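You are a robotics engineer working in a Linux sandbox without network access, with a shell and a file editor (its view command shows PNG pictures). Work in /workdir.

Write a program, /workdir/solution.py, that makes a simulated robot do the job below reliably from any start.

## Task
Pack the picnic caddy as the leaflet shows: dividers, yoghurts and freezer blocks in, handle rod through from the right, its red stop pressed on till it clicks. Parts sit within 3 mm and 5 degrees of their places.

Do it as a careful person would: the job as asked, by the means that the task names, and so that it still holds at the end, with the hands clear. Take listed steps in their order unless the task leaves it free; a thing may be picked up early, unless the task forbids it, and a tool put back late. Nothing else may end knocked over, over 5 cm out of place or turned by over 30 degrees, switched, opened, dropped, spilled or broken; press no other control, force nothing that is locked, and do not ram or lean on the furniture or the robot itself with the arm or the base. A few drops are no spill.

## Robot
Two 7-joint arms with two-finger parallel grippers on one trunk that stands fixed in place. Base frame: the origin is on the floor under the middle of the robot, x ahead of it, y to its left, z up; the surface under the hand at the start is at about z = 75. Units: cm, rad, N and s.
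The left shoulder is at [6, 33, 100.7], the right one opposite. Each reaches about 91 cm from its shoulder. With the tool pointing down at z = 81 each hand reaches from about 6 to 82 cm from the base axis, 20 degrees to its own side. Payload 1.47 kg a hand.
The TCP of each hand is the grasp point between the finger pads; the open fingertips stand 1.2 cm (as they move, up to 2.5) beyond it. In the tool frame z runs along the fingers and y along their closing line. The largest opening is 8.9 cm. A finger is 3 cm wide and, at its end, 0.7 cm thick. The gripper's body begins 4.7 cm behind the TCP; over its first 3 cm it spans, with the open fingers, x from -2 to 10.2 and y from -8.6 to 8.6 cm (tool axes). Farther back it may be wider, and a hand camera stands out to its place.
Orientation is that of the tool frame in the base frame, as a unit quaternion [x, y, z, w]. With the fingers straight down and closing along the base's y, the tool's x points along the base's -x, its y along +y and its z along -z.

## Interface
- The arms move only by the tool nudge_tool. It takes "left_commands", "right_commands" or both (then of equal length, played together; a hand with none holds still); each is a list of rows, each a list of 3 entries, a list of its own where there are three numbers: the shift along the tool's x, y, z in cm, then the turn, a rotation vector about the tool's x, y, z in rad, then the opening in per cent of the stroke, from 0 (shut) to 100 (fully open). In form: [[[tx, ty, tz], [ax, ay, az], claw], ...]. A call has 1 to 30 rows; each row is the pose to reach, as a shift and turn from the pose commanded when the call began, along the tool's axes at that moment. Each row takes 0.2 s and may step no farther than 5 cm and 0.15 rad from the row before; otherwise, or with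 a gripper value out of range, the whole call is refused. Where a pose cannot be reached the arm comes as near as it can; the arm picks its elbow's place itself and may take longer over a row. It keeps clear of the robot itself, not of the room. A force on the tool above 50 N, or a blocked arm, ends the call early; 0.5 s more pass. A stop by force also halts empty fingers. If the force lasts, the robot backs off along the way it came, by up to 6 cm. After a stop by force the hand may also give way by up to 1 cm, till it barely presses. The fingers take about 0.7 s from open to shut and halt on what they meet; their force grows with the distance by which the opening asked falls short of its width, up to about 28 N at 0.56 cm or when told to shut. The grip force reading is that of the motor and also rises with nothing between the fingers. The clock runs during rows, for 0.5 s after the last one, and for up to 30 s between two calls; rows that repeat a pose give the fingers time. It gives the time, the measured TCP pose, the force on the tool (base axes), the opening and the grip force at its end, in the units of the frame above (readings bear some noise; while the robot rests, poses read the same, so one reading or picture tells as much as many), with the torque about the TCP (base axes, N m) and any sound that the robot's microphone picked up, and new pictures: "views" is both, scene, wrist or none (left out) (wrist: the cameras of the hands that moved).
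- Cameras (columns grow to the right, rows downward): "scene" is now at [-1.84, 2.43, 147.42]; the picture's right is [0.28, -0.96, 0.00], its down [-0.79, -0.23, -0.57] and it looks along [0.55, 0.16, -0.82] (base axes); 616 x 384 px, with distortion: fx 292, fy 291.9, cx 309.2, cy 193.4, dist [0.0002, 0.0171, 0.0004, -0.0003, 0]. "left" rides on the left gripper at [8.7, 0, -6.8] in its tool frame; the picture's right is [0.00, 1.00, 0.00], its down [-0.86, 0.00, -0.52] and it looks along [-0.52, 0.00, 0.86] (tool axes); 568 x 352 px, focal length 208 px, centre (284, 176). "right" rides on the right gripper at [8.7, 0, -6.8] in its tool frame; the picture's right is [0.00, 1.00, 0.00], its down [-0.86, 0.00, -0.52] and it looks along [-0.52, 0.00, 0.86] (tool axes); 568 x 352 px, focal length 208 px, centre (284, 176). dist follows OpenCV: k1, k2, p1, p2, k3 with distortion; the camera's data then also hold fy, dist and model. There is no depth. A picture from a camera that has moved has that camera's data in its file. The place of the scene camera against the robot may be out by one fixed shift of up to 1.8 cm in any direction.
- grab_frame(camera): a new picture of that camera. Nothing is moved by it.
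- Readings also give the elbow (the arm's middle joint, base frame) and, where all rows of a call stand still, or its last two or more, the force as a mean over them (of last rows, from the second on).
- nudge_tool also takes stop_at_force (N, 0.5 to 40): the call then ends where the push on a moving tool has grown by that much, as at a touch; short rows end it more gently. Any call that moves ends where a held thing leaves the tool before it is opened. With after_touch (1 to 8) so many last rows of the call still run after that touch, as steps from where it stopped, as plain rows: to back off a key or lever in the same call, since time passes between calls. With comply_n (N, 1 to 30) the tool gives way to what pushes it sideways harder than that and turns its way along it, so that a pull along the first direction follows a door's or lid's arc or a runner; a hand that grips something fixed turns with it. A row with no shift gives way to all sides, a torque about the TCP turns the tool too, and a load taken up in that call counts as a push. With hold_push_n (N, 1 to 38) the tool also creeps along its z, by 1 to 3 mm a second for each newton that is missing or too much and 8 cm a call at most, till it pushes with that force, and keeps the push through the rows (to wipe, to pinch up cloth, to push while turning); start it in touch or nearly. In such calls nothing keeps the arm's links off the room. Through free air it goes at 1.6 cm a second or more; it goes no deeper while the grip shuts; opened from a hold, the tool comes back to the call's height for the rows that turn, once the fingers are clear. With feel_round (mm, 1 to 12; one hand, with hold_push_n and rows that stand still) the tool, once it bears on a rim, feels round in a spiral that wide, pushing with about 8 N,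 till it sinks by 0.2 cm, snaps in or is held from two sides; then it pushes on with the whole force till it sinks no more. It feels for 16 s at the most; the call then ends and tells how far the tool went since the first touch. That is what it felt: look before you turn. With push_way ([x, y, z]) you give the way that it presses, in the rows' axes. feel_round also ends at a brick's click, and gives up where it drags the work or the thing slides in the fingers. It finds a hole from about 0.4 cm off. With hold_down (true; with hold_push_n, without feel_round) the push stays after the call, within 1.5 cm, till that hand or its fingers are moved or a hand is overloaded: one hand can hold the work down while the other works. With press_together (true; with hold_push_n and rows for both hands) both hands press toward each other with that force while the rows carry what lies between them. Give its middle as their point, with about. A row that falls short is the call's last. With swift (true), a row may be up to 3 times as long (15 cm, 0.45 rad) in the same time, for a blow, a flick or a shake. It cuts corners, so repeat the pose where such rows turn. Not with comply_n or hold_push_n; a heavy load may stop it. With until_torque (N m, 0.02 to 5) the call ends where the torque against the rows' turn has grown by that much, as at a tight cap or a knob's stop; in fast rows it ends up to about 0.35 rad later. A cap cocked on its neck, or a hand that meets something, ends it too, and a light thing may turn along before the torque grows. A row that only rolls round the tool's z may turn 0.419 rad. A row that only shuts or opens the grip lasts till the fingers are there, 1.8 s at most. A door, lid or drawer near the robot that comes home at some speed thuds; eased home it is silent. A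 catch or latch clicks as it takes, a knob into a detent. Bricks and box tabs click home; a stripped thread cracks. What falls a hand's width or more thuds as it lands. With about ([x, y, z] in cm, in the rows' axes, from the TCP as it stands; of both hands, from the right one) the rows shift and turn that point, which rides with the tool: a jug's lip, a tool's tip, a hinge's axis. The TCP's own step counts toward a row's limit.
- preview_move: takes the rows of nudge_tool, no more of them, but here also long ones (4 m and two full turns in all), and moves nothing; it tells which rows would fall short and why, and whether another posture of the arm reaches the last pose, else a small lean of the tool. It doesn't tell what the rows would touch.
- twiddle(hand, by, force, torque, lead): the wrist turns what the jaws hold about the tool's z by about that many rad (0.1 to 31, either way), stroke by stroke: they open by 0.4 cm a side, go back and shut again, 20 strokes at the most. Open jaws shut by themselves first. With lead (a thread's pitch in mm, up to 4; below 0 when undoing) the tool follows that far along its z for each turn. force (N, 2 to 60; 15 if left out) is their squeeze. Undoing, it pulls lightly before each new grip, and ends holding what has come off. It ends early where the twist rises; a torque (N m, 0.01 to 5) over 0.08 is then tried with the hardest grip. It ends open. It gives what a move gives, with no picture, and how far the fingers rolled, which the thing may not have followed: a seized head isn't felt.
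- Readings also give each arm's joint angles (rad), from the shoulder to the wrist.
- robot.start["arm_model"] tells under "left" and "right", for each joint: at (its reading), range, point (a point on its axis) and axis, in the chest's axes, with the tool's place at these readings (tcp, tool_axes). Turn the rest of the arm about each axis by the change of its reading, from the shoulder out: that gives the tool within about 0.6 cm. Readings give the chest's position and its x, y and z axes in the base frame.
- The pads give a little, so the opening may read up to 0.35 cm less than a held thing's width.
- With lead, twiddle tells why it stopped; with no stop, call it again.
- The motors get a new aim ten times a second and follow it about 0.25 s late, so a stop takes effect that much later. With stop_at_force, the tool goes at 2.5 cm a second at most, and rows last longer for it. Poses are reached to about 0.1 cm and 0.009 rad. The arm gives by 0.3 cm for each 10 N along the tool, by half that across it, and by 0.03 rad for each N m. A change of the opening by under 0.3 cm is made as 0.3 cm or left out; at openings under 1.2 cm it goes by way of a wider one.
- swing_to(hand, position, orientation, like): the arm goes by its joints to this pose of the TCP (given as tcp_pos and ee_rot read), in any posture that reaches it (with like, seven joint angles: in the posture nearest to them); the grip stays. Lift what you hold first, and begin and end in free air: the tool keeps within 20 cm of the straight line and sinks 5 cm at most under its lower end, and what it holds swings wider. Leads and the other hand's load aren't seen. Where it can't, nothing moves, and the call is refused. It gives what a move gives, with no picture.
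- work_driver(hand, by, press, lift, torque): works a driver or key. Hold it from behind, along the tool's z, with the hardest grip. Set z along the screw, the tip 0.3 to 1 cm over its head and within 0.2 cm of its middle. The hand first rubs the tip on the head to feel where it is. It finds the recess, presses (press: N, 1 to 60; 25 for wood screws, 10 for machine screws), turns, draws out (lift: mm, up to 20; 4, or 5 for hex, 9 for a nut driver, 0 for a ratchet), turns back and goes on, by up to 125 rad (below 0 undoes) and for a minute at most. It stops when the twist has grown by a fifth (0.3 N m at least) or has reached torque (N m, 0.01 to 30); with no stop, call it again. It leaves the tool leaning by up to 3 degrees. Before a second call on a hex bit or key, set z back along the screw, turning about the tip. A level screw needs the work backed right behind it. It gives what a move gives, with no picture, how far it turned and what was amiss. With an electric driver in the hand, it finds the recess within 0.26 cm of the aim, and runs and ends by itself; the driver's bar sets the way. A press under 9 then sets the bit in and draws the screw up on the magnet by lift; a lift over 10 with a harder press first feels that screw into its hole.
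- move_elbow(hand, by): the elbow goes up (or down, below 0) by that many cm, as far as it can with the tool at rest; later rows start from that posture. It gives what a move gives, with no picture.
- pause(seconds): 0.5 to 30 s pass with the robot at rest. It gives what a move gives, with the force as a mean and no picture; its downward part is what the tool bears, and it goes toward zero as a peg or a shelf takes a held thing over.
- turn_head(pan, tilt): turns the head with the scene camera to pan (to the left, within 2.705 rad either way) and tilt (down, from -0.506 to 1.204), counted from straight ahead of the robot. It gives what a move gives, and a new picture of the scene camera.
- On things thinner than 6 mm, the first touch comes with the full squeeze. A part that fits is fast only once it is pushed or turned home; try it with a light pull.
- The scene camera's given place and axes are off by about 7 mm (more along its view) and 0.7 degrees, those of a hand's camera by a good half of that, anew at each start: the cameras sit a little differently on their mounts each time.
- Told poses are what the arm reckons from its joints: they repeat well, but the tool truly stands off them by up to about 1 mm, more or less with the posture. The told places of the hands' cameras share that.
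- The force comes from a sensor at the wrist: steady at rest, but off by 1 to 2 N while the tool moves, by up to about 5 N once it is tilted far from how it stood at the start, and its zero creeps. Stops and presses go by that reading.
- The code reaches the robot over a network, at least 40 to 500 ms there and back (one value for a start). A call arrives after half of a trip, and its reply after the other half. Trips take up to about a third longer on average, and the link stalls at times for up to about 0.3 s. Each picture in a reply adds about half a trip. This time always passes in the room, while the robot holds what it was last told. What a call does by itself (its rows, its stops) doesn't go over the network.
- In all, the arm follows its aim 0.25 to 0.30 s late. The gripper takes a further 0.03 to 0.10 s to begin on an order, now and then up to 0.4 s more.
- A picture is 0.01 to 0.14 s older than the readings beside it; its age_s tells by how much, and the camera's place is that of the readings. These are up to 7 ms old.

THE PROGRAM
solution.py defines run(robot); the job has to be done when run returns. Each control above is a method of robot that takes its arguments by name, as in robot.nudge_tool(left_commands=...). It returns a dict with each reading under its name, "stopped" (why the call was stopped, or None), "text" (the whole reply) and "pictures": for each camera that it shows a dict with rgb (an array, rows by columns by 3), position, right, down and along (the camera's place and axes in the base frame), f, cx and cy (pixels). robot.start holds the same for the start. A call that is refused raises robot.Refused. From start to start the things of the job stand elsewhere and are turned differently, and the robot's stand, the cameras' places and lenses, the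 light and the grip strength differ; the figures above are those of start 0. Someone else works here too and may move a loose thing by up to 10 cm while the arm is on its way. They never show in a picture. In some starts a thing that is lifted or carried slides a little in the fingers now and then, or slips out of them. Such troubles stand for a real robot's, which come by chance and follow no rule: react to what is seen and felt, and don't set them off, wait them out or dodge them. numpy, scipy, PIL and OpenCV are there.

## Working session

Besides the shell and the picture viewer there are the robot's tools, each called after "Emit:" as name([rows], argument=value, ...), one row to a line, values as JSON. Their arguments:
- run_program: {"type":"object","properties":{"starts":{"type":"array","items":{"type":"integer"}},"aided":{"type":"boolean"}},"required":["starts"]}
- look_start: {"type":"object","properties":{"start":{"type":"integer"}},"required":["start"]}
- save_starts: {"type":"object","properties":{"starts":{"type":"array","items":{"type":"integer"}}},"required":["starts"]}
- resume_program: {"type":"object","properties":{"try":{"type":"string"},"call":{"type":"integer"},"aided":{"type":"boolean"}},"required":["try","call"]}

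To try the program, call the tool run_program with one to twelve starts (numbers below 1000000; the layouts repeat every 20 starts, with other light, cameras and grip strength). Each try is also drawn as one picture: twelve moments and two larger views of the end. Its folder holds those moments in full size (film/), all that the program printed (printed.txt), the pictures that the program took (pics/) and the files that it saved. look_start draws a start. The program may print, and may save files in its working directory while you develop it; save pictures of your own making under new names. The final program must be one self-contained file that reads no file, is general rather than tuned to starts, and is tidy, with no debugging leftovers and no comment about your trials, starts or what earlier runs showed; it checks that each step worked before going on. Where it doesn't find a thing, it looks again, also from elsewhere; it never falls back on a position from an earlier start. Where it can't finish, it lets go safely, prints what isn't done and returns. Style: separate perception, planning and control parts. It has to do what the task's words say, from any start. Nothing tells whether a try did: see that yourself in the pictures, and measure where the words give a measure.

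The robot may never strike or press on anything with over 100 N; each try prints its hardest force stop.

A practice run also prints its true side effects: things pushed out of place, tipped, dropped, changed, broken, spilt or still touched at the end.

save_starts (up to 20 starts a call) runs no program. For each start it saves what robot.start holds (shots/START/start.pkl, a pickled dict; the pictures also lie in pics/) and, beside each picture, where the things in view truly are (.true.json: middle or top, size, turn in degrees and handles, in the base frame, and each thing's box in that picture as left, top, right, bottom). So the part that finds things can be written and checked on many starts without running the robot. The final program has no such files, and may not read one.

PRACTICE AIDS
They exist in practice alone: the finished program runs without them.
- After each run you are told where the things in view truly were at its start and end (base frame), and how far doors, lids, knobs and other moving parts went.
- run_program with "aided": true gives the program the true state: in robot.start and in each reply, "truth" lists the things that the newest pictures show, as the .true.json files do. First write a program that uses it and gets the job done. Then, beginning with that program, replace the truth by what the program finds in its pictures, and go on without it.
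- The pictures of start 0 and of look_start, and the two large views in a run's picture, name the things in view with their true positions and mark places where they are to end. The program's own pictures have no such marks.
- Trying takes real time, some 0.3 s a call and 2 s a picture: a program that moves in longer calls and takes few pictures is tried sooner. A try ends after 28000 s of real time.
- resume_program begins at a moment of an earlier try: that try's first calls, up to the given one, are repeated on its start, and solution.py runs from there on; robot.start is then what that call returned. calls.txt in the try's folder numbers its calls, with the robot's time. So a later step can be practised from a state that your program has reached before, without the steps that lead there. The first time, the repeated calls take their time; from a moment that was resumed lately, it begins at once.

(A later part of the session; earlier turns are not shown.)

View /tmp/m.png

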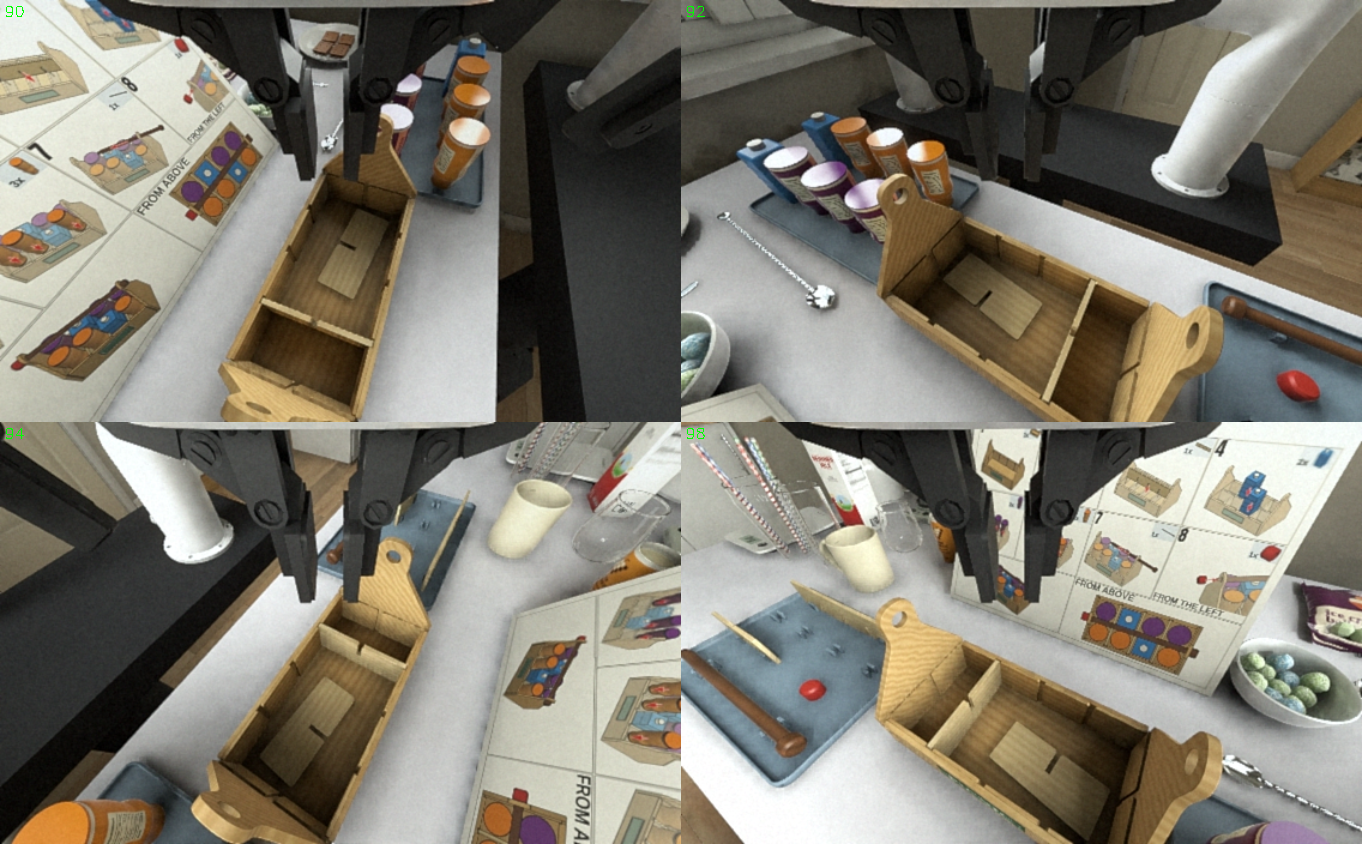

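```bash
cd /workdir; ls; ls src dev old; wc -l src/*.py; cat /tmp/sim/a/out.txt | sort -n | cut -c1-200; ps aux | grep -c drops.py
```

```text
__pycache__
dev
m0.png
m1.png
m2.png
old
pics
runs
shots
solution.py
src
start0
summ.py
dev:
allmock.sh
any.cfg
ba.py
batch.sh
build.py
c1.py
c10.py
c2.py
c3.py
c4.py
c5.py
c6.py
c7.py
c8.py
c9.py
camstats.pkl
cfg.py
crop.py
drop.py
drop2.py
drops.py
ed.py
err_src.py
feat.pkl
final_err.py
from.cfg
he_left14.npy
he_right14.npy
hooks.py
jumps.py
k1.py
k10.py
k11.py
k12.py
k13.py
k14.py
k15.py
k16.py
k17.py
k2.py
k20.py
k21.py
k22.py
k23.py
k24.py
k25.py
k26.py
k3.py
k4.py
k5.py
k6.py
k7.py
k8.py
k9.py
lib0.py
lib1.py
m1.py
m10.py
m11.py
m12.py
m14.pkl
m2.py
m3.py
m4.py
m5.py
m6.py
m7.py
m8.py
m9.py
meas.py
measure.py
mock.py
mont.py
moved.py
p1.py
p2.py
p3.py
p4.py
place_err.py
prof.py
q1.py
r1.py
r2.py
r3.py
reach.py
reach2.py
rect.py
s1.py
sim.py
sn.sh
t1.py
t2.py
t3.py
t4.py
t5.py
t_any.py
t_far.py
t_from.py
t_peek.py
t_slip.py
t_truth.py
t_unwind.py
truth.cfg
views.py
w1.py
who_moved.py

old:
final_041.py
final_050.py
final_059.py
g_job_draft.py
hooks_v1.py
src_012
src_020
src_021
src_021pre
src_022
src_023
src_028
src_031
src_038
src_039
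src_040
src_045
src_047
src_050
src_058
src_059
src_v1

src:
a_geom.py
b_kit.py
c_fit.py
d_find.py
d_table.py
e_plan.py
e_ways.py
f_arms.py
g_pilot.py
h_job.py
   212 src/a_geom.py
   162 src/b_kit.py
   348 src/c_fit.py
   259 src/d_find.py
   263 src/d_table.py
   217 src/e_plan.py
   386 src/e_ways.py
   123 src/f_arms.py
   229 src/g_pilot.py
   469 src/h_job.py
  2668 total
0 ok L17 s0 short divider | L tray [-38.1   3.2   2.8] tilt 0 | troubles 1 calls 50 F5 10s 
1 ok L9 s1 short divider | L tray [-37.8   3.1   2.8] tilt 0 | troubles 1 calls 48 F5 10s 
2 ok L16 s2 short divider | L tray [-38.9  -1.8   2.8] tilt 0 | troubles 1 calls 49 F5 10s 
3 ok L16 s3 long divider | table [-31.5  11.4   1.1] tilt 111 | troubles 1 calls 64 F5 32s 
4 ok L14 s3 long divider | L tray [-31.2   8.4   2.8] tilt 0 | troubles 1 calls 47 F5 10s 
5 ok L13 s4 freezer block | R tray [45.2 -1.   3.4] tilt 82 | troubles 1 calls 71 F3 17s 
6 ok L8 s5 freezer block | R tray [37.1 -2.1  2.6] tilt 90 | troubles 1 calls 184 F3 66s 
7 ok L18 s6 grape yoghurt | R tray [25.8  8.2  2.9] tilt 80 | troubles 2 calls 105 F3 42s 
8 ok L14 s7 grape yoghurt | caddy [4.9 4.6 7.6] tilt 77 | troubles 1 calls 55 F3 29s 
9 ok L8 s8 grape yoghurt | R tray [32.1 -1.3  2.6] tilt 89 | troubles 1 calls 131 F5 69s 
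10 FLOOR L15 s9 orange yoghurt | floor [ 27.  -34.5 -72.7] tilt 88 FLOOR | troubles 0 calls 9 F1 4s ['orange yoghurt']
11 FLOOR L2 s10 orange yoghurt | floor [ 13.2  -3.8 -72.7] tilt 88 FLOOR | troubles 0 calls 8 F1 17s ['orange yoghurt']
12 ok L12 s11 orange yoghurt | caddy [ 8.6 -3.   5.6] tilt 0 | troubles 1 calls 31 F2 11s 
13 ok L17 s12 rod | table [ -2.8 -11.1   0.9] tilt 89 | troubles 1 calls 91 F6 45s 
14 FLOOR L3 s12 rod | floor [-17.9 -26.  -74.1] tilt 89 FLOOR | troubles 0 calls 9 F1 1s ['rod']
15 FAIL L18 s13 stop | table [-14.9  -5.9   1.1] tilt 90 | troubles 3 calls 76 F1 17s ['stop']
16 ok L10 s13 stop | L tray [-25.2  -1.9   1.3] tilt 0 | troubles 1 calls 39 F1 7s 
17 ok L14 s0 short divider | L tray [-38.1   2.6   3.6] tilt 8 | troubles 1 calls 48 F5 12s 
18 FAIL L17 s1 short divider | table [-12.9   2.5   2.2] tilt 27 | troubles 9 calls 121 F16 91s ['short divider']
19 ok L11 s2 short divider | L tray [-22.1  -3.5   2.5] tilt 55 | troubles 2 calls 121 F5 91s 
20 FAIL L17 s3 long divider | caddy [0.  0.3 5.5] tilt 0 | troubles 1 calls 23 F1 6s ['long divider']
21 FAIL L6 s3 long divider | L tray [-31.    8.1   2.8] tilt 0 | troubles 1 calls 22 F0 5s ['long divider']
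22 ok L15 s4 freezer block | table [38.9 11.1  3.3] tilt 103 | troubles 1 calls 70 F3 19s 
23 FLOOR L0 s5 freezer block | table [13.3 -4.1  2.8] tilt 100 FLOOR | troubles 0 calls 8 F2 1s ['freezer block']
24 ok L7 s6 grape yoghurt | caddy [-8.9  2.2  5.7] tilt 4 | troubles 1 calls 35 F3 8s 
25 ok L10 s7 grape yoghurt | R tray [28.8  4.   2.6] tilt 89 | troubles 1 calls 67 F3 25s 
26 ok L17 s8 grape yoghurt | caddy [8.8 3.1 5.8] tilt 7 | troubles 3 calls 59 F5 22s 
27 ok L0 s9 orange yoghurt | table [12.8 -4.   2.7] tilt 94 | troubles 2 calls 122 F7 81s 
28 ok L13 s10 orange yoghurt | R tray [24.   4.   2.7] tilt 88 | troubles 2 calls 98 F3 95s 
29 ok L18 s11 orange yoghurt | R tray [29.6  2.5  2.7] tilt 88 | troubles 1 calls 58 F5 35s 
30 ok L2 s12 rod | table [-12.2  -1.3   1.7] tilt 92 | troubles 1 calls 88 F5 42s 
31 FLOOR L10 s12 rod | floor [-14.6 -41.6 -74.1] tilt 89 FLOOR | troubles 0 calls 10 F1 1s ['rod']
32 FAIL L17 s13 stop | L tray [-23.9   1.9   1.5] tilt 90 | troubles 1 calls 40 F1 9s ['stop']
33 FAIL L17 s13 stop | table [-14.6  -4.1   1.1] tilt 90 | troubles 3 calls 80 F8 18s ['stop']
34 FAIL L1 s0 short divider | L tray [-27.3   6.    2. ] tilt 55 | troubles 2 calls 142 F5 61s ['short divider']
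35 ok L2 s1 short divider | L tray [-39.3   3.7   2.8] tilt 0 | troubles 1 calls 50 F5 10s 
36 ok L7 s2 short divider | caddy [ 3.1 -0.4  6. ] tilt 23 | troubles 1 calls 49 F5 17s 
37 FAIL L3 s3 long divider | L tray [-30.7   8.    2.8] tilt 0 | troubles 1 calls 21 F0 4s ['long divider']
38 FAIL L4 s3 long divider | table [-13.4  10.1   1.1] tilt 91 | troubles 8 calls 84 F4 34s ['long divider']
39 ok L19 s4 freezer block | table [18.8 15.9  2.2] tilt 90 | troubles 1 calls 74 F3 23s 
40 ok L11 s5 freezer block | R tray [44.5 -5.   5.3] tilt 0 | troubles 1 calls 39 F3 7s 
41 ok L13 s6 grape yoghurt | table [  5.  -10.8   2.2] tilt 89 | troubles 1 calls 93 F3 37s 
42 ok L1 s7 grape yoghurt | R tray [30.2  6.4  2.8] tilt 81 | troubles 1 calls 68 F3 28s 
43 ok L10 s8 grape yoghurt | table [19.8 12.9  2.9] tilt 97 | troubles 2 calls 73 F3 27s 
44 ok L13 s9 orange yoghurt | table [ 0.2 -6.   2.3] tilt 88 | troubles 1 calls 98 F4 47s 
45 ok L18 s10 orange yoghurt | R tray [20.5 -4.7  5.3] tilt 0 | troubles 1 calls 41 F3 14s 
46 ok L10 s11 orange yoghurt | R tray [36.6 -4.4  5.3] tilt 0 | troubles 1 calls 48 F3 16s 
4
```

```bash
cd /workdir; cat src/a_geom.py src/b_kit.py
```

```text
"""Packs the picnic caddy: dividers, freezer blocks, yoghurts, the handle rod and its stop.

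Perception finds things by colour and fits their known shapes to the edges in the pictures.
Planning chooses hands, grips and paths. Control moves the arms by eye and by feel.
The job, at the end of the file, takes the leaflet's steps in order and checks each one.

Lengths are in cm and angles in degrees, unless a name or a docstring says otherwise.
A pose is a 4 x 4 matrix.
"""

from collections import namedtuple
from functools import lru_cache, partial
from itertools import product

import cv2
import numpy as np
from scipy.linalg import block_diag
from scipy.ndimage import maximum_filter
from scipy.spatial import ConvexHull
from scipy.spatial.transform import Rotation

# ======================================================================================
# Geometry
# ======================================================================================

X, Y, Z = np.eye(3)


class Trouble(Exception):
    """A step did not work out."""


def unit(v):
    v = np.asarray(v, float)
    return v / np.maximum(np.linalg.norm(v, axis=-1, keepdims=True), 1e-12)


def rotation(vector):
    return Rotation.from_rotvec(np.array(vector, float)).as_matrix()


def rotvec(matrix):
    return Rotation.from_matrix(matrix[:3, :3]).as_rotvec()


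def pose(position=(0, 0, 0), matrix=np.eye(3)):
    result = np.eye(4)
    result[:3, :3], result[:3, 3] = matrix[:3, :3], position
    return result


def shift(x=0.0, y=0.0, z=0.0):
    return pose((x, y, z))


def turn(axis, degrees):
    return pose(matrix=rotation(np.radians(degrees) * np.asarray(axis, float)))


def flat(x, y, z, yaw):
    return shift(x, y, z) @ turn(Z, yaw)


def inverse(frame):
    return pose(-frame[:3, :3].T @ frame[:3, 3], frame[:3, :3].T)


def apply(frame, points):
    return np.asarray(points, float) @ frame[:3, :3].T + frame[:3, 3]


def adjoint(frame):
    """Turns a small shift and turn in a frame's own axes into one in its parent's."""
    axes = frame[:3, :3]
    return np.block([[axes, np.cross(frame[:3, 3], axes.T).T], [np.zeros((3, 3)), axes]])


def moved(frame, offset):
    """The frame shifted along the base's axes."""
    return pose(frame[:3, 3] + offset, frame)


def spun(frame, toward):
    """The frame turned about its z axis till its x axis points toward a direction, as nearly as it can."""
    return frame @ turn(Z, np.degrees(np.arctan2(toward @ frame[:3, 1], toward @ frame[:3, 0])))


def yaw_of(frame):
    return float(np.degrees(np.arctan2(frame[1, 0], frame[0, 0])))


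def wrap(angle, period=360.0):
    return (angle + period / 2) % period - period / 2


def angle_between(a, b):
    return float(np.degrees(np.arccos(np.clip(unit(a) @ unit(b), -1, 1))))


def gap(a, b):
    """Distance and angle between two poses."""
    return (float(np.linalg.norm(a[:3, 3] - b[:3, 3])),
            float(np.degrees(np.linalg.norm(rotvec(inverse(a) @ b)))))


def box(xs, ys, zs):
    return np.array([(x, y, z) for x in xs for y in ys for z in zs], float)


def ring(radius, z, count):
    angles = np.arange(count) * 2 * np.pi / count
    return np.c_[radius * np.cos(angles), radius * np.sin(angles), np.full(count, z)]


def blunt_box(xs, ys, zs, chamfer):
    inner = [np.array(span) + [chamfer, -chamfer] for span in (xs, ys, zs)]
    return np.vstack([box(xs, *inner[1:]), box(inner[0], ys, inner[2]), box(*inner[:2], zs)])


class Solids:
    """A union of convex solids, each given by its corners."""

    def __init__(self, corners):
        self.corners = [np.asarray(c, float) for c in corners]
        hulls = [np.unique(ConvexHull(c).equations.round(5), axis=0) for c in self.corners]
        self.planes = np.tile([0.0, 0, 0, -1], (len(hulls), max(map(len, hulls)), 1))
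        for row, hull in zip(self.planes, hulls):
            row[:len(hull)] = hull
        self.normals = self.planes[..., :3].reshape(-1, 3).T.astype('f4')
        self.low, self.high = np.vstack(self.corners).min(0), np.vstack(self.corners).max(0)

    def depth(self, points):
        """Roughly the signed distance of each point from the surface, below 0 inside."""
        heights = (points @ self.normals).reshape(len(points), *self.planes.shape[:2])
        return (heights + self.planes[..., 3]).max(2).min(1)

    def may_block(self, eye, points):
        """Whether the line from the eye to each point passes through the bounding box."""
        crossings = (np.array([self.low, self.high]) - eye)[:, None] / (points - eye + 1e-9)
        return np.maximum(crossings.min(0).max(1), 0) < np.minimum(crossings.max(0).min(1), 1)

    def blocks(self, eye, points, margin=0.08):
        """Whether the line from the eye to each point passes through a solid."""
        rays = (points - eye).astype('f4')
        rate = (rays @ self.normals).reshape(len(points), *self.planes.shape[:2])
        rate[rate == 0] = 1e-9
        crossing = -(self.planes[..., :3] @ eye + self.planes[..., 3]).astype('f4') / rate
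        enter = np.where(rate < 0, crossing, 0).max(2)
        leave = np.where(rate > 0, crossing, 1).min(2)
        length = np.linalg.norm(rays, axis=1)[:, None]
        return ((np.minimum(leave, 1) - np.maximum(enter, 0)) * length > margin).any(1)


class Shape(Solids):
    """Solids together with points along the edges that a camera can see."""

    def __init__(self, corners, spacing=0.4, rims=(), profile=None):
        super().__init__(corners)
        self.profile, self.spacing = profile, spacing
        found = [] if profile is not None else [self._sharp_edges()]
        for radius, frame in rims:
            circle = ring(radius, 0, max(16, int(2 * np.pi * radius / spacing)))
            found.append((apply(frame, circle), unit(np.cross(Z, circle)) @ frame[:3, :3].T))
        self.points, self.tangents = (np.vstack(part) for part in zip(*found))
        hoops = [ring(radius, z, 8) for a, b in zip(profile or [], (profile or [])[1:])
                 for radius, z in np.linspace(a, b, 2 + int((b[1] - a[1]) / 1.2))[1:-1]]
        self.skeleton = np.vstack([self.points, *self.corners, *hoops])

    def _sharp_edges(self):
        points, tangents = [], []
        for corners in self.corners:
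            hull = ConvexHull(corners)
            for face, neighbours in enumerate(hull.neighbors):
                for other in neighbours[neighbours > face]:
                    if hull.equations[face, :3] @ hull.equations[other, :3] < 0.999:
                        a, b = corners[np.intersect1d(hull.simplices[face], hull.simplices[other])]
                        count = max(1, round(np.linalg.norm(b - a) / self.spacing))
                        points.append(a + np.outer((np.arange(count) + 0.5) / count, b - a))
                        tangents.append(np.tile(unit(b - a), (count, 1)))
        points, tangents = np.vstack(points), np.vstack(tangents)
        across = unit(np.cross(tangents, [0.31, 0.57, 0.76]))
        filled = np.mean([self.depth(points + 0.02 * (c * across + s * np.cross(tangents, across))) < 0
                          for c, s, _ in ring(1, 0, 20)], axis=0)
        return points[filled < 0.42], tangents[filled < 0.42]

    def edges(self, eye):
        """Edge points and their tangents, with the outline of a round shape seen from the eye."""
        points, tangents = [self.points], [self.tangents]
        profile = self.profile or []
        for (r0, z0), (r1, z1) in zip(profile, profile[1:]):
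            if z1 - z0 < 0.3:
                continue
            cosine = (r0 + (r1 - r0) / (z1 - z0) * (eye[2] - z0)) / max(np.hypot(*eye[:2]), 1e-6)
            if abs(cosine) >= 1:
                continue
            count = max(1, round((z1 - z0) / self.spacing))
            for side in (-1, 1):
                angle = np.arctan2(eye[1], eye[0]) + side * np.arccos(cosine)
                out = np.array([np.cos(angle), np.sin(angle), 0])
                a, b = r0 * out + z0 * Z, r1 * out + z1 * Z
                points.append(a + np.outer((np.arange(count) + 0.5) / count, b - a))
                tangents.append(np.tile(unit(b - a), (count, 1)))
        return np.vstack(points), np.vstack(tangents)


def turned_shape(profile, rims, spacing):
    """A shape that is round about its z axis, from (radius, height) pairs."""
    slices = [np.vstack([ring(r0, z0, 16), ring(r1, z1, 16)])
              for (r0, z0), (r1, z1) in zip(profile, profile[1:]) if z1 > z0]
    circles = [(profile[i][0], shift(z=profile[i][1])) for i in rims]
    return Shape(slices, spacing, circles, profile)


# ======================================================================================
# The kit and the gripper
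# ======================================================================================
# The caddy's frame lies on the table under its middle: x to the right and y to the back,
# for someone who faces its label. Every part's frame lies in the part's middle.

CADDY_HALF_LENGTH, CADDY_HALF_WIDTH = 12.14, 6.24
GABLE_INSIDE, WALL_INSIDE, LINER = 11.49, 5.75, 0.3
WALL_TOP, FLOOR_TOP = 5.48, 0.7
GROOVE_WIDTH, GROOVES = 0.6, (-5.68, 0.0, 5.68)
HOLE_HEIGHT, HOLE_RADIUS, CADDY_HEIGHT = 14.04, 0.74, 15.8
DIVIDER_HEIGHT, DIVIDER_THICKNESS = 4.8, 0.5
ROD_TIP, ROD_SHOULDER, ROD_NECK, ROD_END = -13.5, -12.4, 12.1, 13.5
CAP_FOOT, CAP_WIDTH = 3.97, 1.76
TABLE_TOP, TRAY_FLOOR, TRAY_RIM, ROD_CRADLE = 75.0, 0.4, 1.2, 0.48


def caddy_shape():
    half, wide, slot = CADDY_HALF_LENGTH, CADDY_HALF_WIDTH, GROOVE_WIDTH / 2
    ear = [(1.72, 11.0)] + [(1.72 * c, CADDY_HEIGHT - 1.72 * (1 - s)) for c, s, _ in ring(1, 0, 24)[:7]]
    roof = [(wide, 0), (wide, 5.83), (1.7, 12.28)]
    corners = [box((-half, half), (-wide, wide), (0, FLOOR_TOP))]
    holes = []
    stops = [-GABLE_INSIDE - slot, *GROOVES, GABLE_INSIDE + slot]
    for s in (-1, 1):
        faces = (s * GABLE_INSIDE, s * half)
        for outline in (roof, ear):
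            corners.append([(x, t * y, z) for x in faces for y, z in outline for t in (-1, 1)])
        holes += [(HOLE_RADIUS, shift(x, 0, HOLE_HEIGHT) @ turn(Y, 90)) for x in faces]
        corners.append(box((-half, half), (s * WALL_INSIDE, s * wide), (0, WALL_TOP)))
        for a, b in zip(stops, stops[1:]):
            corners.append(box((a + slot, b - slot), (s * (WALL_INSIDE - LINER), s * WALL_INSIDE),
                               (0, WALL_TOP)))
        for t in (-1, 1):
            corners.append(box((s * (GABLE_INSIDE - LINER), s * GABLE_INSIDE),
                               (t * slot, t * WALL_INSIDE), (0, WALL_TOP)))
    return Shape(corners, 0.5, holes)


def divider_shape(length, slots, side):
    """A plate along x, with slots from its middle to its upper (side 1) or lower edge."""
    faces, edge, slot = np.array([-0.5, 0.5]) * DIVIDER_THICKNESS, side * DIVIDER_HEIGHT / 2, 0.29
    stops = [-length / 2 - slot, *slots, length / 2 + slot]
    teeth = [box((a + slot, b - slot), faces, (0, edge)) for a, b in zip(stops, stops[1:])]
    return Shape([box((-length / 2, length / 2), faces, (0, -edge))] + teeth, 0.3)


def tray_shape():
    outline = [(15 - 1.2 * (1 - c), 10.5 - 1.2 * (1 - s)) for c, s, _ in ring(1, 0, 12)[:4]]
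    floor = [(i * x, j * y, z) for x, y in outline for i in (-1, 1) for j in (-1, 1) for z in (0, TRAY_FLOOR)]
    rims = [box((-14, 14), (s * 10.1, s * 10.5), (0, TRAY_RIM)) for s in (-1, 1)]
    rims += [box((s * 14.6, s * 15), (-9.5, 9.5), (0, TRAY_RIM)) for s in (-1, 1)]
    return Shape([floor] + rims, 1.0)


def clips_shape():
    """What holds the dividers and the rod on the left tray."""
    clips = [(x, 3.2, 0.65) for x in (-11.1, -3.7, 3.7, 11.1)] + [(x, -1.8, 0.65) for x in (-11.1, -3.7)]
    clips += [(x, y, half) for x in (-8.4, 8.4) for y, half in ((8.0, 0.65), (-7.2, 1.15))]
    return Shape([box((x - 0.7, x + 0.7), (y - half, y + half), (0, 2.0)) for x, y, half in clips], 0.7)


def backdrop_shape():
    """The room kept for the leaflet, which leans back, and for whatever stands beside it."""
    slabs = [[(x, y, z) for x in (-18, 18) for z in (low, low + 7) for y in (22 + 0.42 * z, 45)]
             for low in range(0, 28, 7)]
    sides = [box((18 * s, 80 * s), (y, 45), (0, z)) for s in (-1, 1) for y, z in ((22, 18), (25.5, 28))]
    return Shape(slabs + sides, 20)


def yoghurt_shape(*radii):
    return turned_shape(list(zip(radii, (-4.9, -3.65, -1.65, -0.3, 1.5, 3.4, 4.9))), (0, 6), 0.4)


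SHAPES = {
    'caddy': caddy_shape(),
    'tray': tray_shape(),
    'clips': clips_shape(),
    'backdrop': backdrop_shape(),
    'leeway': Shape([box((-CADDY_HALF_LENGTH - 8, CADDY_HALF_LENGTH + 8), (-10, 10), (0, CADDY_HEIGHT))], 20),
    'short divider': divider_shape(11.4, (0.0,), 1),
    'long divider': divider_shape(22.8, GROOVES, -1),
    'freezer block': Shape([blunt_box((-2.17, 2.17), (-2.17, 2.17), (-4.85, CAP_FOOT), 0.24),
                            np.vstack([ring(CAP_WIDTH / 2, z, 12) for z in (3.9, 4.85)])], 0.45),
    'grape yoghurt': yoghurt_shape(1.69, 1.83, 2.21, 2.16, 2.28, 2.3, 2.35),
    'orange yoghurt': yoghurt_shape(1.7, 1.85, 2.24, 2.18, 2.33, 2.39, 2.36),
    'rod': turned_shape([(0.3, ROD_TIP), (0.41, ROD_TIP + 0.12), (0.41, ROD_SHOULDER), (0.55, ROD_SHOULDER),
                         (0.675, ROD_SHOULDER + 0.13), (0.675, ROD_NECK), (1.125, ROD_NECK),
                         (1.125, ROD_END - 0.35), (0.8, ROD_END)], (0, 1, 4, 6, 7, 8), 0.3),
    'stop': turned_shape([(1.15, -0.9), (1.15, 0.62), (0.87, 0.9)], (0, 1, 2), 0.2),
}

WIDTHS = {'caddy': 0.8, 'short divider': 0.5, 'long divider': 0.5, 'freezer block': 4.34,
          'grape yoghurt': 4.48, 'orange yoghurt': 4.65, 'rod': 1.35, 'stop': 2.3}
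COUNTS = {'orange yoghurt': 3, 'grape yoghurt': 3, 'freezer block': 2, 'long divider': 1, 'short divider': 3,
          'rod': 1, 'stop': 1}


def cell(kind, column, row):
    return shift(5.68 * (column - 2.5), 2.84 * row, FLOOR_TOP - SHAPES[kind].low[2])


def rod_place(tip):
    """The rod's pose in line with the holes, with its tip at this x."""
    return shift(tip - ROD_TIP, 0, HOLE_HEIGHT) @ turn(Y, 90)


def stop_place(short):
    """The stop's pose in line with the threaded rod, this far short of home."""
    return shift(ROD_SHOULDER - 0.7 - short, 0, HOLE_HEIGHT - 0.065) @ turn(Y, -90)


BACK, FRONT = 1, -1
DIVIDERS = ([('short divider', flat(x, 0, FLOOR_TOP + DIVIDER_HEIGHT / 2, 90)) for x in GROOVES]
            + [('long divider', shift(z=FLOOR_TOP + DIVIDER_HEIGHT / 2))])
ITEMS = [(kind, cell(kind, column, row)) for kind, row, columns in (
    ('freezer block', BACK, (2,)), ('freezer block', FRONT, (3,)),
    ('grape yoghurt', BACK, (1, 3, 4)), ('orange yoghurt', FRONT, (1, 2, 4))) for column in columns]
ROD_HOME, STOP_HOME = rod_place(CADDY_HALF_LENGTH - ROD_NECK + ROD_TIP), stop_place(0)
PLACES = DIVIDERS + ITEMS + [('rod', ROD_HOME), ('stop', STOP_HOME)]

FULL_OPENING = 8.89
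PAD_HALF_WIDTH, PAD_THICKNESS, PAD_LENGTH = 1.5, 0.65, 3.8
PAD_MIDDLE = 1.6 * Z
CAMERA_PLACE = np.array([8.7, 0, -6.8])


def fingertip(opening):
    """How far the fingertips stand beyond the TCP; they swing on links."""
    return float(np.sqrt(5.5 ** 2 - (opening / 2 - 0.9) ** 2) - 2.95)


def gripper_corners(opening):
    """The gripper in its tool frame: the two pads first, the camera last."""
    half, tip = opening / 2, fingertip(opening)
    knuckle, knuckle_z = np.interp(opening, (0, 2.5, 5.2, 8.9), (5.1, 5.9, 6.9, 8.3)), -3.7 - 0.35 * opening
    pads, links = [], []
    for s in (-1, 1):
        pads.append(box((-PAD_HALF_WIDTH, PAD_HALF_WIDTH), (s * half, s * (half + PAD_THICKNESS)),
                        (tip - PAD_LENGTH, tip)))
        links.append(box((-0.85, 0.85), (s * (half + 0.3), s * (half + 1.3)), (tip - 4.5, tip - 1.0)))
        outline = [(half + 0.3, tip - 3.8), (half + 1.7, tip - 3.8), (knuckle, knuckle_z),
                   (4.5, -8.5), (1.5, -8.5), (0.9 + 0.3 * half, -4.7)]
        links.append([(x, s * y, z) for y, z in outline for x in (-1.3, 1.3)])
    body = np.vstack([box((-2.3, 2.9), (-5, 5), (-4.7,)), box((-3.6, 3.6), (-5, 5), (-11, -16))])
    return pads + links + [body, box((-5.5, -2), (-2, 2), (-7.5, -12)), box((6.5, 10.2), (-2, 2), (-6.2, -9.5))]


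WRIST = box((-4.5, 4.5), (-4.5, 4.5), (-16, -28))


@lru_cache(None)
def gripper_shape(opening):
    """The gripper with the wrist behind it."""
    return Shape(gripper_corners(opening) + [WRIST], 0.5)


def arm_solids(tool, opening, elbow, with_camera):
    """A gripper and the forearm that leads to it, in the tool frame."""
    forearm = np.vstack([joint + box(*[(-6, 6)] * 3) for joint in (-25 * Z, apply(inverse(tool), elbow))])
    return Solids(gripper_corners(opening)[:None if with_camera else -1] + [WRIST, forearm])
```

```bash
cd /workdir; cat src/c_fit.py
```

```text
# ======================================================================================
# Perception: cameras and model fitting
# ======================================================================================

HANDS = ('left', 'right')
OPPONENT = np.array([[0.33, 0.34, 0.33], [0.8, -0.8, 0.0], [0.4, 0.4, -0.8]], 'f4')

# Hue and its tolerance, then the least and the greatest depth of colour, against the table's white.
TINTS = {
    'tray': (150, 30, 0.07, 0.28),
    'caddy': (-63, 9, 0.27, 0.75),
    'label': (-130, 30, 0.14, 1.0),
    'short divider': (-72, 10, 0.14, 0.40),
    'long divider': (-72, 10, 0.14, 0.40),
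    'freezer block': (148, 16, 0.28, 2.0),
    'grape yoghurt': (24, 38, 0.14, 2.0),
    'orange yoghurt': (-59, 21, 0.22, 2.0),
    'rod': (-43, 12, 0.22, 0.65),
    'stop': (-6, 12, 0.5, 2.0),
}


class Mount:
    """What is known of one camera: the error of its told place, and its colour cast."""

    def __init__(self, spread):
        self.error = np.eye(4)
        self.spread = np.array(spread, float)
        self.gains = np.ones(3, 'f4')


class View:
    """One picture, with the camera's pose and the state of both hands."""

    def __init__(self, name, picture, mount, tools, openings, elbows):
        self.name, self.mount, self.tools = name, mount, tools
        self.rgb = np.asarray(picture['rgb'])
        axes = np.array([picture[key] for key in ('right', 'down', 'along')], float).T
        self.told = pose(picture['position'], Rotation.from_matrix(axes).as_matrix())
        self.focal = np.array([picture['f'], picture.get('fy', picture['f'])], float)
        self.centre = np.array([picture['cx'], picture['cy']], float) - 0.5
        if picture.get('dist') is not None:
            lens = np.array([[self.focal[0], 0, self.centre[0]], [0, self.focal[1], self.centre[1]], [0, 0, 1]])
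            self.rgb = cv2.undistort(self.rgb, lens, np.array(picture['dist'], float))
        self.size = np.array(self.rgb.shape[1::-1])
        self.colours = self.rgb.astype('f4') @ OPPONENT.T
        self.wobble, self.likenesses = np.eye(4), {}
        self.arms = [(arm_solids(tools[hand], openings[hand], elbows[hand], hand != name), tools[hand])
                     for hand in HANDS]

    @property
    def camera(self):
        return self.told @ self.mount.error @ self.wobble

    def project(self, points):
        """Pixels of points in the base frame, and whether they fall inside the picture."""
        local = apply(inverse(self.camera), points)
        pixels = local[..., :2] / np.maximum(local[..., 2:], 0.1) * self.focal + self.centre
        inside = (local[..., 2] > 1) & ((pixels > 3) & (pixels < self.size - 4)).all(-1)
        return pixels, inside

    def rays(self, pixels):
        local = (np.asarray(pixels, float) - self.centre) / self.focal
        return np.concatenate([local, np.ones_like(local[..., :1])], -1) @ self.camera[:3, :3].T

    def likeness(self, kind):
        """How much each pixel has the colour of a kind of thing, from 0 to 1."""
        if kind not in self.likenesses:
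            logs = np.log(cv2.GaussianBlur(self.rgb.astype('f4'), (0, 0), 0.7) * self.mount.gains + 12)
            red, blue = logs[..., 0] - logs[..., 1], logs[..., 2] - logs[..., 1]
            hue, tolerance, least, greatest = TINTS[kind]
            depth = np.hypot(red, blue)
            margins = ((tolerance - np.abs(wrap(np.degrees(np.arctan2(blue, red)) - hue))) / 6,
                       (depth - least) / 0.05, (greatest - depth) / 0.1)
            self.likenesses[kind] = np.clip(np.minimum.reduce(margins) + 0.5, 0, 1)
        return self.likenesses[kind]

    def on_level(self, pixels, height):
        """Where the pixels' rays meet a horizontal plane."""
        rays, eye = self.rays(pixels), self.camera[:3, 3]
        return eye + rays * ((height - eye[2]) / np.minimum(rays[..., 2:], -1e-3))


class Body:
    """A thing with a pose: in the base frame, a hand's tool frame or another body's frame."""

    def __init__(self, kind, frame, carrier=None):
        self.kind, self.shape, self.pose, self.carrier = kind, SHAPES[kind], frame, carrier
        self.origin = frame
        self.support, self.tint, self.hollow, self.shown = 0.0, 0.0, 0.0, False
        self.doubts, self.corrections = 0, 0

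    def at(self, tools=None):
        """The pose in the base frame, with the hands at these poses."""
        if self.carrier in HANDS:
            return tools[self.carrier] @ self.pose
        return self.carrier.at(tools) @ self.pose if self.carrier else self.pose

    def stiffness(self, spread):
        """Inverse covariance in the body's axes, of a spread in its carrier's axes.

        A held body turns about the pads, any other about its own origin. A round one keeps its spin.
        """
        pivot = PAD_MIDDLE if self.carrier in HANDS else self.pose[:3, 3]
        rates = adjoint(shift(*-pivot) @ self.pose) / spread[:, None]
        return rates.T @ rates + np.diag([0, 0, 0, 0, 0, 1e7 * bool(self.shape.profile)])


def sample(image, pixels, method=cv2.INTER_LINEAR):
    pixels = pixels.astype('f4')
    return cv2.remap(image, pixels[..., 0], pixels[..., 1], method)


def holder(body):
    """The hand that carries a body, if any."""
    return holder(body.carrier) if isinstance(body.carrier, Body) else body.carrier


def hidden(view, points, others, margin=0.08):
    """Which points in the base frame lie behind an arm or one of the bodies."""
    result = np.zeros(len(points), bool)
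    eye = view.camera[:3, 3]
    for solids, frame in view.arms + [(body.shape, body.at(view.tools)) for body in others]:
        back = inverse(frame)
        local_eye, local = apply(back, eye), apply(back, points)
        near = ~result & solids.may_block(local_eye, local)
        if near.any():
            result[near] = solids.blocks(local_eye, local[near], margin)
    return result


class Trace:
    """The edge points of a body that one view shows."""

    def __init__(self, view, body, others):
        self.view, self.body = view, body
        frame, eye = body.at(view.tools), view.camera[:3, 3]
        local_eye = apply(inverse(frame), eye)
        points, tangents = body.shape.edges(local_eye)
        keep = view.project(apply(frame, points))[1]
        keep[keep] = ~body.shape.blocks(local_eye, points[keep])
        points, tangents = points[keep], tangents[keep]
        rays = points - local_eye
        sideways = unit(np.cross(rays, tangents)) * np.linalg.norm(rays, axis=1)[:, None] / view.focal[0]
        keep = np.abs((unit(rays) * tangents).sum(1)) < 0.97
        for offset in (-2, 2):
            keep &= ~hidden(view, apply(frame, points + offset * sideways), others, 0.3)
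        covered = [body.shape.blocks(local_eye, local_eye + 3 * (rays + offset * sideways), 0.0)
                   for offset in (-0.7, 0.7)]
        tangents = np.where((covered[1] & ~covered[0])[:, None], -tangents, tangents)
        self.points, self.tangents = points[keep], tangents[keep]
        self.outline = (covered[0] != covered[1])[keep]

    def place(self):
        """Camera-frame points, pixels and pixel normals, which point outward on the outline."""
        view = self.view
        frame = inverse(view.camera) @ self.body.at(view.tools)
        local = apply(frame, self.points)
        normals = unit(np.cross(local, self.tangents @ frame[:3, :3].T)[:, :2])
        return local, local[:, :2] / local[:, 2:] * view.focal + view.centre, normals, frame

    def measure(self, reach):
        """Look along each normal for the edge; keep where it is and how distinct."""
        _, pixels, normals, _ = self.place()
        step = 0.5 if reach < 5 else 1.0
        offsets = np.arange(-np.ceil(reach / step) - 2, np.ceil(reach / step) + 3) * step
        along = normals[:, ::-1] * [1, -1]
        profile = 0
        for tap in (-1.2, 0, 1.2):
            at = ((pixels + tap * along)[:, None] + offsets[:, None] * normals[:, None]).astype('f4')
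            profile = profile + cv2.remap(self.view.colours, at[..., 0], at[..., 1], cv2.INTER_CUBIC,
                                          borderMode=cv2.BORDER_REPLICATE) / 3
        slope = np.linalg.norm(profile[:, 2:] - profile[:, :-2], axis=2) / (2 * step)
        before, middle, after = slope[:, :-2], slope[:, 1:-1], slope[:, 2:]
        peaks = np.where((middle >= before) & (middle > after), middle, 0)
        best = (peaks * np.exp(-0.5 * (offsets[2:-2] / (0.6 * reach)) ** 2)).argmax(1)
        a, b, c = (values[np.arange(len(best)), best] for values in (before, peaks, after))
        found = offsets[2:-2][best] + step * np.clip(0.5 * (a - c) / np.minimum(a - 2 * b + c, -1e-6), -0.5, 0.5)
        self.targets = pixels + found[:, None] * normals
        self.strength = b ** 2 / (b ** 2 + 8.0 ** 2)

    def linearise(self):
        """Residuals in pixels, and their rates for a small motion of the body and of the camera."""
        local, pixels, normals, frame = self.place()
        lateral = normals * self.view.focal / local[:, 2:]
        rate = np.c_[lateral, -(lateral * local[:, :2]).sum(1) / local[:, 2]]
        turned = rate @ frame[:3, :3]
        return (((self.targets - pixels) * normals).sum(1),
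                np.c_[turned, np.cross(self.points, turned)], -np.c_[rate, np.cross(local, rate)])


def spreads(x, y, z, about_x, about_y, about_z):
    return np.array([x, y, z, *np.radians([about_x, about_y, about_z])])


VIEW_WOBBLE = spreads(0.05, 0.05, 0.05, 0.1, 0.1, 0.1)
LEAST_SUPPORT, CLEAR_SUPPORT, AMPLE_SUPPORT = 0.55, 0.75, 0.92


def fit(views, free, others=(), mounts=(), reaches=(4, 3, 2, 2, 1.5)):
    """Move bodies, and camera mounts, till the bodies' edges lie on those in the views.

    free maps each body to how far it may be from its present pose, along and about its
    carrier's axes. Each body's support becomes the share of its outline that was found in place,
    or less where its colour is lacking.
    """
    slots = ([(body, 'pose', body.stiffness(spread)) for body, spread in free.items()]
             + [(mount, 'error', np.diag(mount.spread ** -2)) for mount in mounts]
             + [(view, 'wobble', np.diag(VIEW_WOBBLE ** -2)) for view in views])
    index = {id(owner): np.arange(6 * i, 6 * i + 6) for i, (owner, _, _) in enumerate(slots)}
    for view in views:
        view.wobble = np.eye(4)
    origins = [np.eye(4) if field == 'error' else getattr(owner, field) for owner, field, _ in slots]
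    stiffness = block_diag(*[block for _, _, block in slots])
    everything = list(dict.fromkeys([*free, *others]))
    for reach in reaches:
        traces = [Trace(view, body, [other for other in everything if other is not body])
                  for view in views for body in free]
        traces = [trace for trace in traces if len(trace.points) > 3]
        for trace in traces:
            trace.measure(reach)
        for scale in (0.6 * reach, 0.3 * reach, 0.25 * reach):
            strays = [inverse(origin) @ getattr(owner, field) for origin, (owner, field, _) in zip(origins, slots)]
            matrix = stiffness.copy()
            vector = -stiffness @ np.concatenate([np.r_[stray[:3, 3], rotvec(stray)] for stray in strays])
            for trace in traces:
                residual, by_body, by_camera = trace.linearise()
                weight = trace.strength * np.where(trace.outline, 1.0, 0.4) / (1 + (residual / scale) ** 2)
                terms = [(trace.body, by_body), (trace.view, by_camera), (trace.view.mount, by_camera),
                         (trace.body.carrier, by_body @ adjoint(inverse(trace.body.pose)))]
                columns = np.concatenate([index[id(owner)] for owner, _ in terms if id(owner) in index])
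                rates = np.hstack([rate for owner, rate in terms if id(owner) in index])
                matrix[np.ix_(columns, columns)] += rates.T @ (weight[:, None] * rates)
                vector[columns] += rates.T @ (weight * residual)
            for (owner, field, _), step in zip(slots, np.linalg.solve(matrix, vector).reshape(-1, 6)):
                setattr(owner, field, getattr(owner, field) @ pose(step[:3], rotation(step[3:])))
    for body in free:
        own = [trace for trace in traces if trace.body is body]
        body.tint, body.shown = tint(own), sum(trace.outline.sum() for trace in own) > 20
        body.support = support(own) * min(1.0, 0.4 + 4 * body.tint)
    return traces


def runs_lengthwise(shape, tangents):
    return np.abs(tangents[:, np.argmax(shape.high - shape.low)]) > 0.8


def tint(traces):
    """The share of the pixels just inside an outline that have the body's colour."""
    total, count = 0.0, 1e-6
    for trace in traces:
        _, pixels, normals, _ = trace.place()
        total += sample(trace.view.likeness(trace.body.kind), (pixels - 2 * normals)[None])[0] @ trace.outline
        count += trace.outline.sum()
    return float(total / count)


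def support(traces):
    """The share of an outline that was found in place.

    Its ends count as much as its long sides, and each view about as much as any other.
    """
    total, weight = 0.0, 1e-6
    for trace in traces:
        hits = (np.abs(trace.linearise()[0]) < 1.0) & (trace.strength > 0.15)
        lengthwise = runs_lengthwise(trace.body.shape, trace.tangents)
        for group in (hits[trace.outline & lengthwise], hits[trace.outline & ~lengthwise]):
            total += group.sum() / (len(group) + 15)
            weight += len(group) / (len(group) + 15)
    return float(total / weight)


def merit(body):
    """How well a fitted body's outline and colour agree with the views; standing on its head is less likely."""
    return body.support + 0.5 * body.tint + 2 * body.hollow - 0.05 * (body.pose[2, 2] < -0.9 and not holder(body))


def edge_maps(view, blur):
    """For each of eight directions, how distinct an edge across it lies within so many pixels."""
    colours = cv2.GaussianBlur(view.colours, (0, 0), 0.8)
    across, down = (cv2.Sobel(colours, -1, dx, 1 - dx, scale=0.125) for dx in (1, 0))
    whole = (across ** 2 + down ** 2).sum(2) + 1e-6
    maps = []
    for c, s, _ in ring(1, 0, 16)[:8]:
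        share = ((c * across + s * down) ** 2).sum(2)
        maps.append(cv2.dilate((share / (share + 5.0 ** 2) * (share / whole) ** 3).astype('f4'),
                               np.ones((2 * blur + 1,) * 2)))
    return np.array(maps)


def scan(views, body, others, count=3):
    """The likeliest poses of a body that slid and turned a little: on the table, or between the pads."""
    plane = shift(*PAD_MIDDLE) @ turn(X, 90) if body.carrier in HANDS else pose(body.pose[:3, 3])
    in_plane = inverse(plane) @ body.pose
    radius = np.linalg.norm(apply(in_plane, body.shape.skeleton)[:, :2], axis=1).max()
    spins = body.shape.profile and abs(in_plane[2, 2]) > 0.95
    angles = np.linspace(-24, 24, 2 * round(1.7 * radius) + 1) if not spins else [0.0]
    slides = np.stack(np.meshgrid(*[np.linspace(-2, 2, 21)] * 2, [0], indexing='ij'), -1).reshape(-1, 3)
    scores = np.zeros((len(angles), len(slides)))
    for view in views:
        trace, frame = Trace(view, body, others), body.at(view.tools) @ inverse(in_plane)
        if trace.outline.sum() < 10:
            continue
        maps = edge_maps(view, int(np.ceil(0.1 * view.focal[0] / gap(frame, view.camera)[0])))
        points, tangents = trace.points[trace.outline], trace.tangents[trace.outline]
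        lengthwise = runs_lengthwise(body.shape, tangents)
        weights = 1 / (np.where(lengthwise, lengthwise.sum(), (~lengthwise).sum()) + 15)
        for row, angle in zip(scores, angles):
            turned = frame @ turn(Z, angle) @ in_plane
            ways = view.project(apply(turned, points + 0.1 * tangents))[0] - view.project(apply(turned, points))[0]
            directions = np.round(np.arctan2(ways[:, 0], -ways[:, 1]) * 8 / np.pi).astype(int) % 8
            pixels, inside = view.project(apply(turned, points) + (slides @ frame[:3, :3].T)[:, None])
            columns, lines = np.moveaxis(np.where(inside[..., None], pixels.round(), 0).astype(int), -1, 0)
            row += (maps[directions, lines, columns] * inside) @ weights
    scores = scores.reshape(len(angles), 21, 21)
    peaks = np.argwhere(scores >= maximum_filter(scores, 5))
    return [plane @ shift(*slides[21 * i + j]) @ turn(Z, angles[k]) @ in_plane
            for k, i, j in sorted(peaks, key=lambda peak: -scores[tuple(peak)])[:count]]


def apparent_shift(views, body, frame):
    """By how many pixels a body would move in the views, at the most, if it had another pose."""
    change = inverse(body.pose) @ frame
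    points = [body.shape.low * Z, body.shape.high * Z] if body.shape.profile else np.vstack(body.shape.corners)
    shifts = [0.0]
    for view in views:
        (a, inside), (b, _) = (view.project(apply(body.at(view.tools) @ t, points)) for t in (np.eye(4), change))
        shifts += list(np.linalg.norm(a - b, axis=1)[inside])
    return max(shifts)


def try_around(views, body, origin, others, spread, margin):
    """Fit a body anew from the likeliest poses near one.

    A pose elsewhere has to look different, and better by a margin.
    """
    first = body.pose
    fits = [(merit(body) + margin, body.pose, body.support, body.tint)]
    body.pose = origin
    for body.pose in scan(views, body, others):
        fit(views, {body: spread}, others, reaches=(4, 3, 2, 1.5))
        same = np.less(gap(first, body.pose), (0.5, 3)).all()
        if body.shown and (same or apparent_shift(views, body, first) > 3):
            fits.append((merit(body) + margin * same, body.pose, body.support, body.tint))
    _, body.pose, body.support, body.tint = max(fits, key=lambda option: option[0])
    body.shown = True
```

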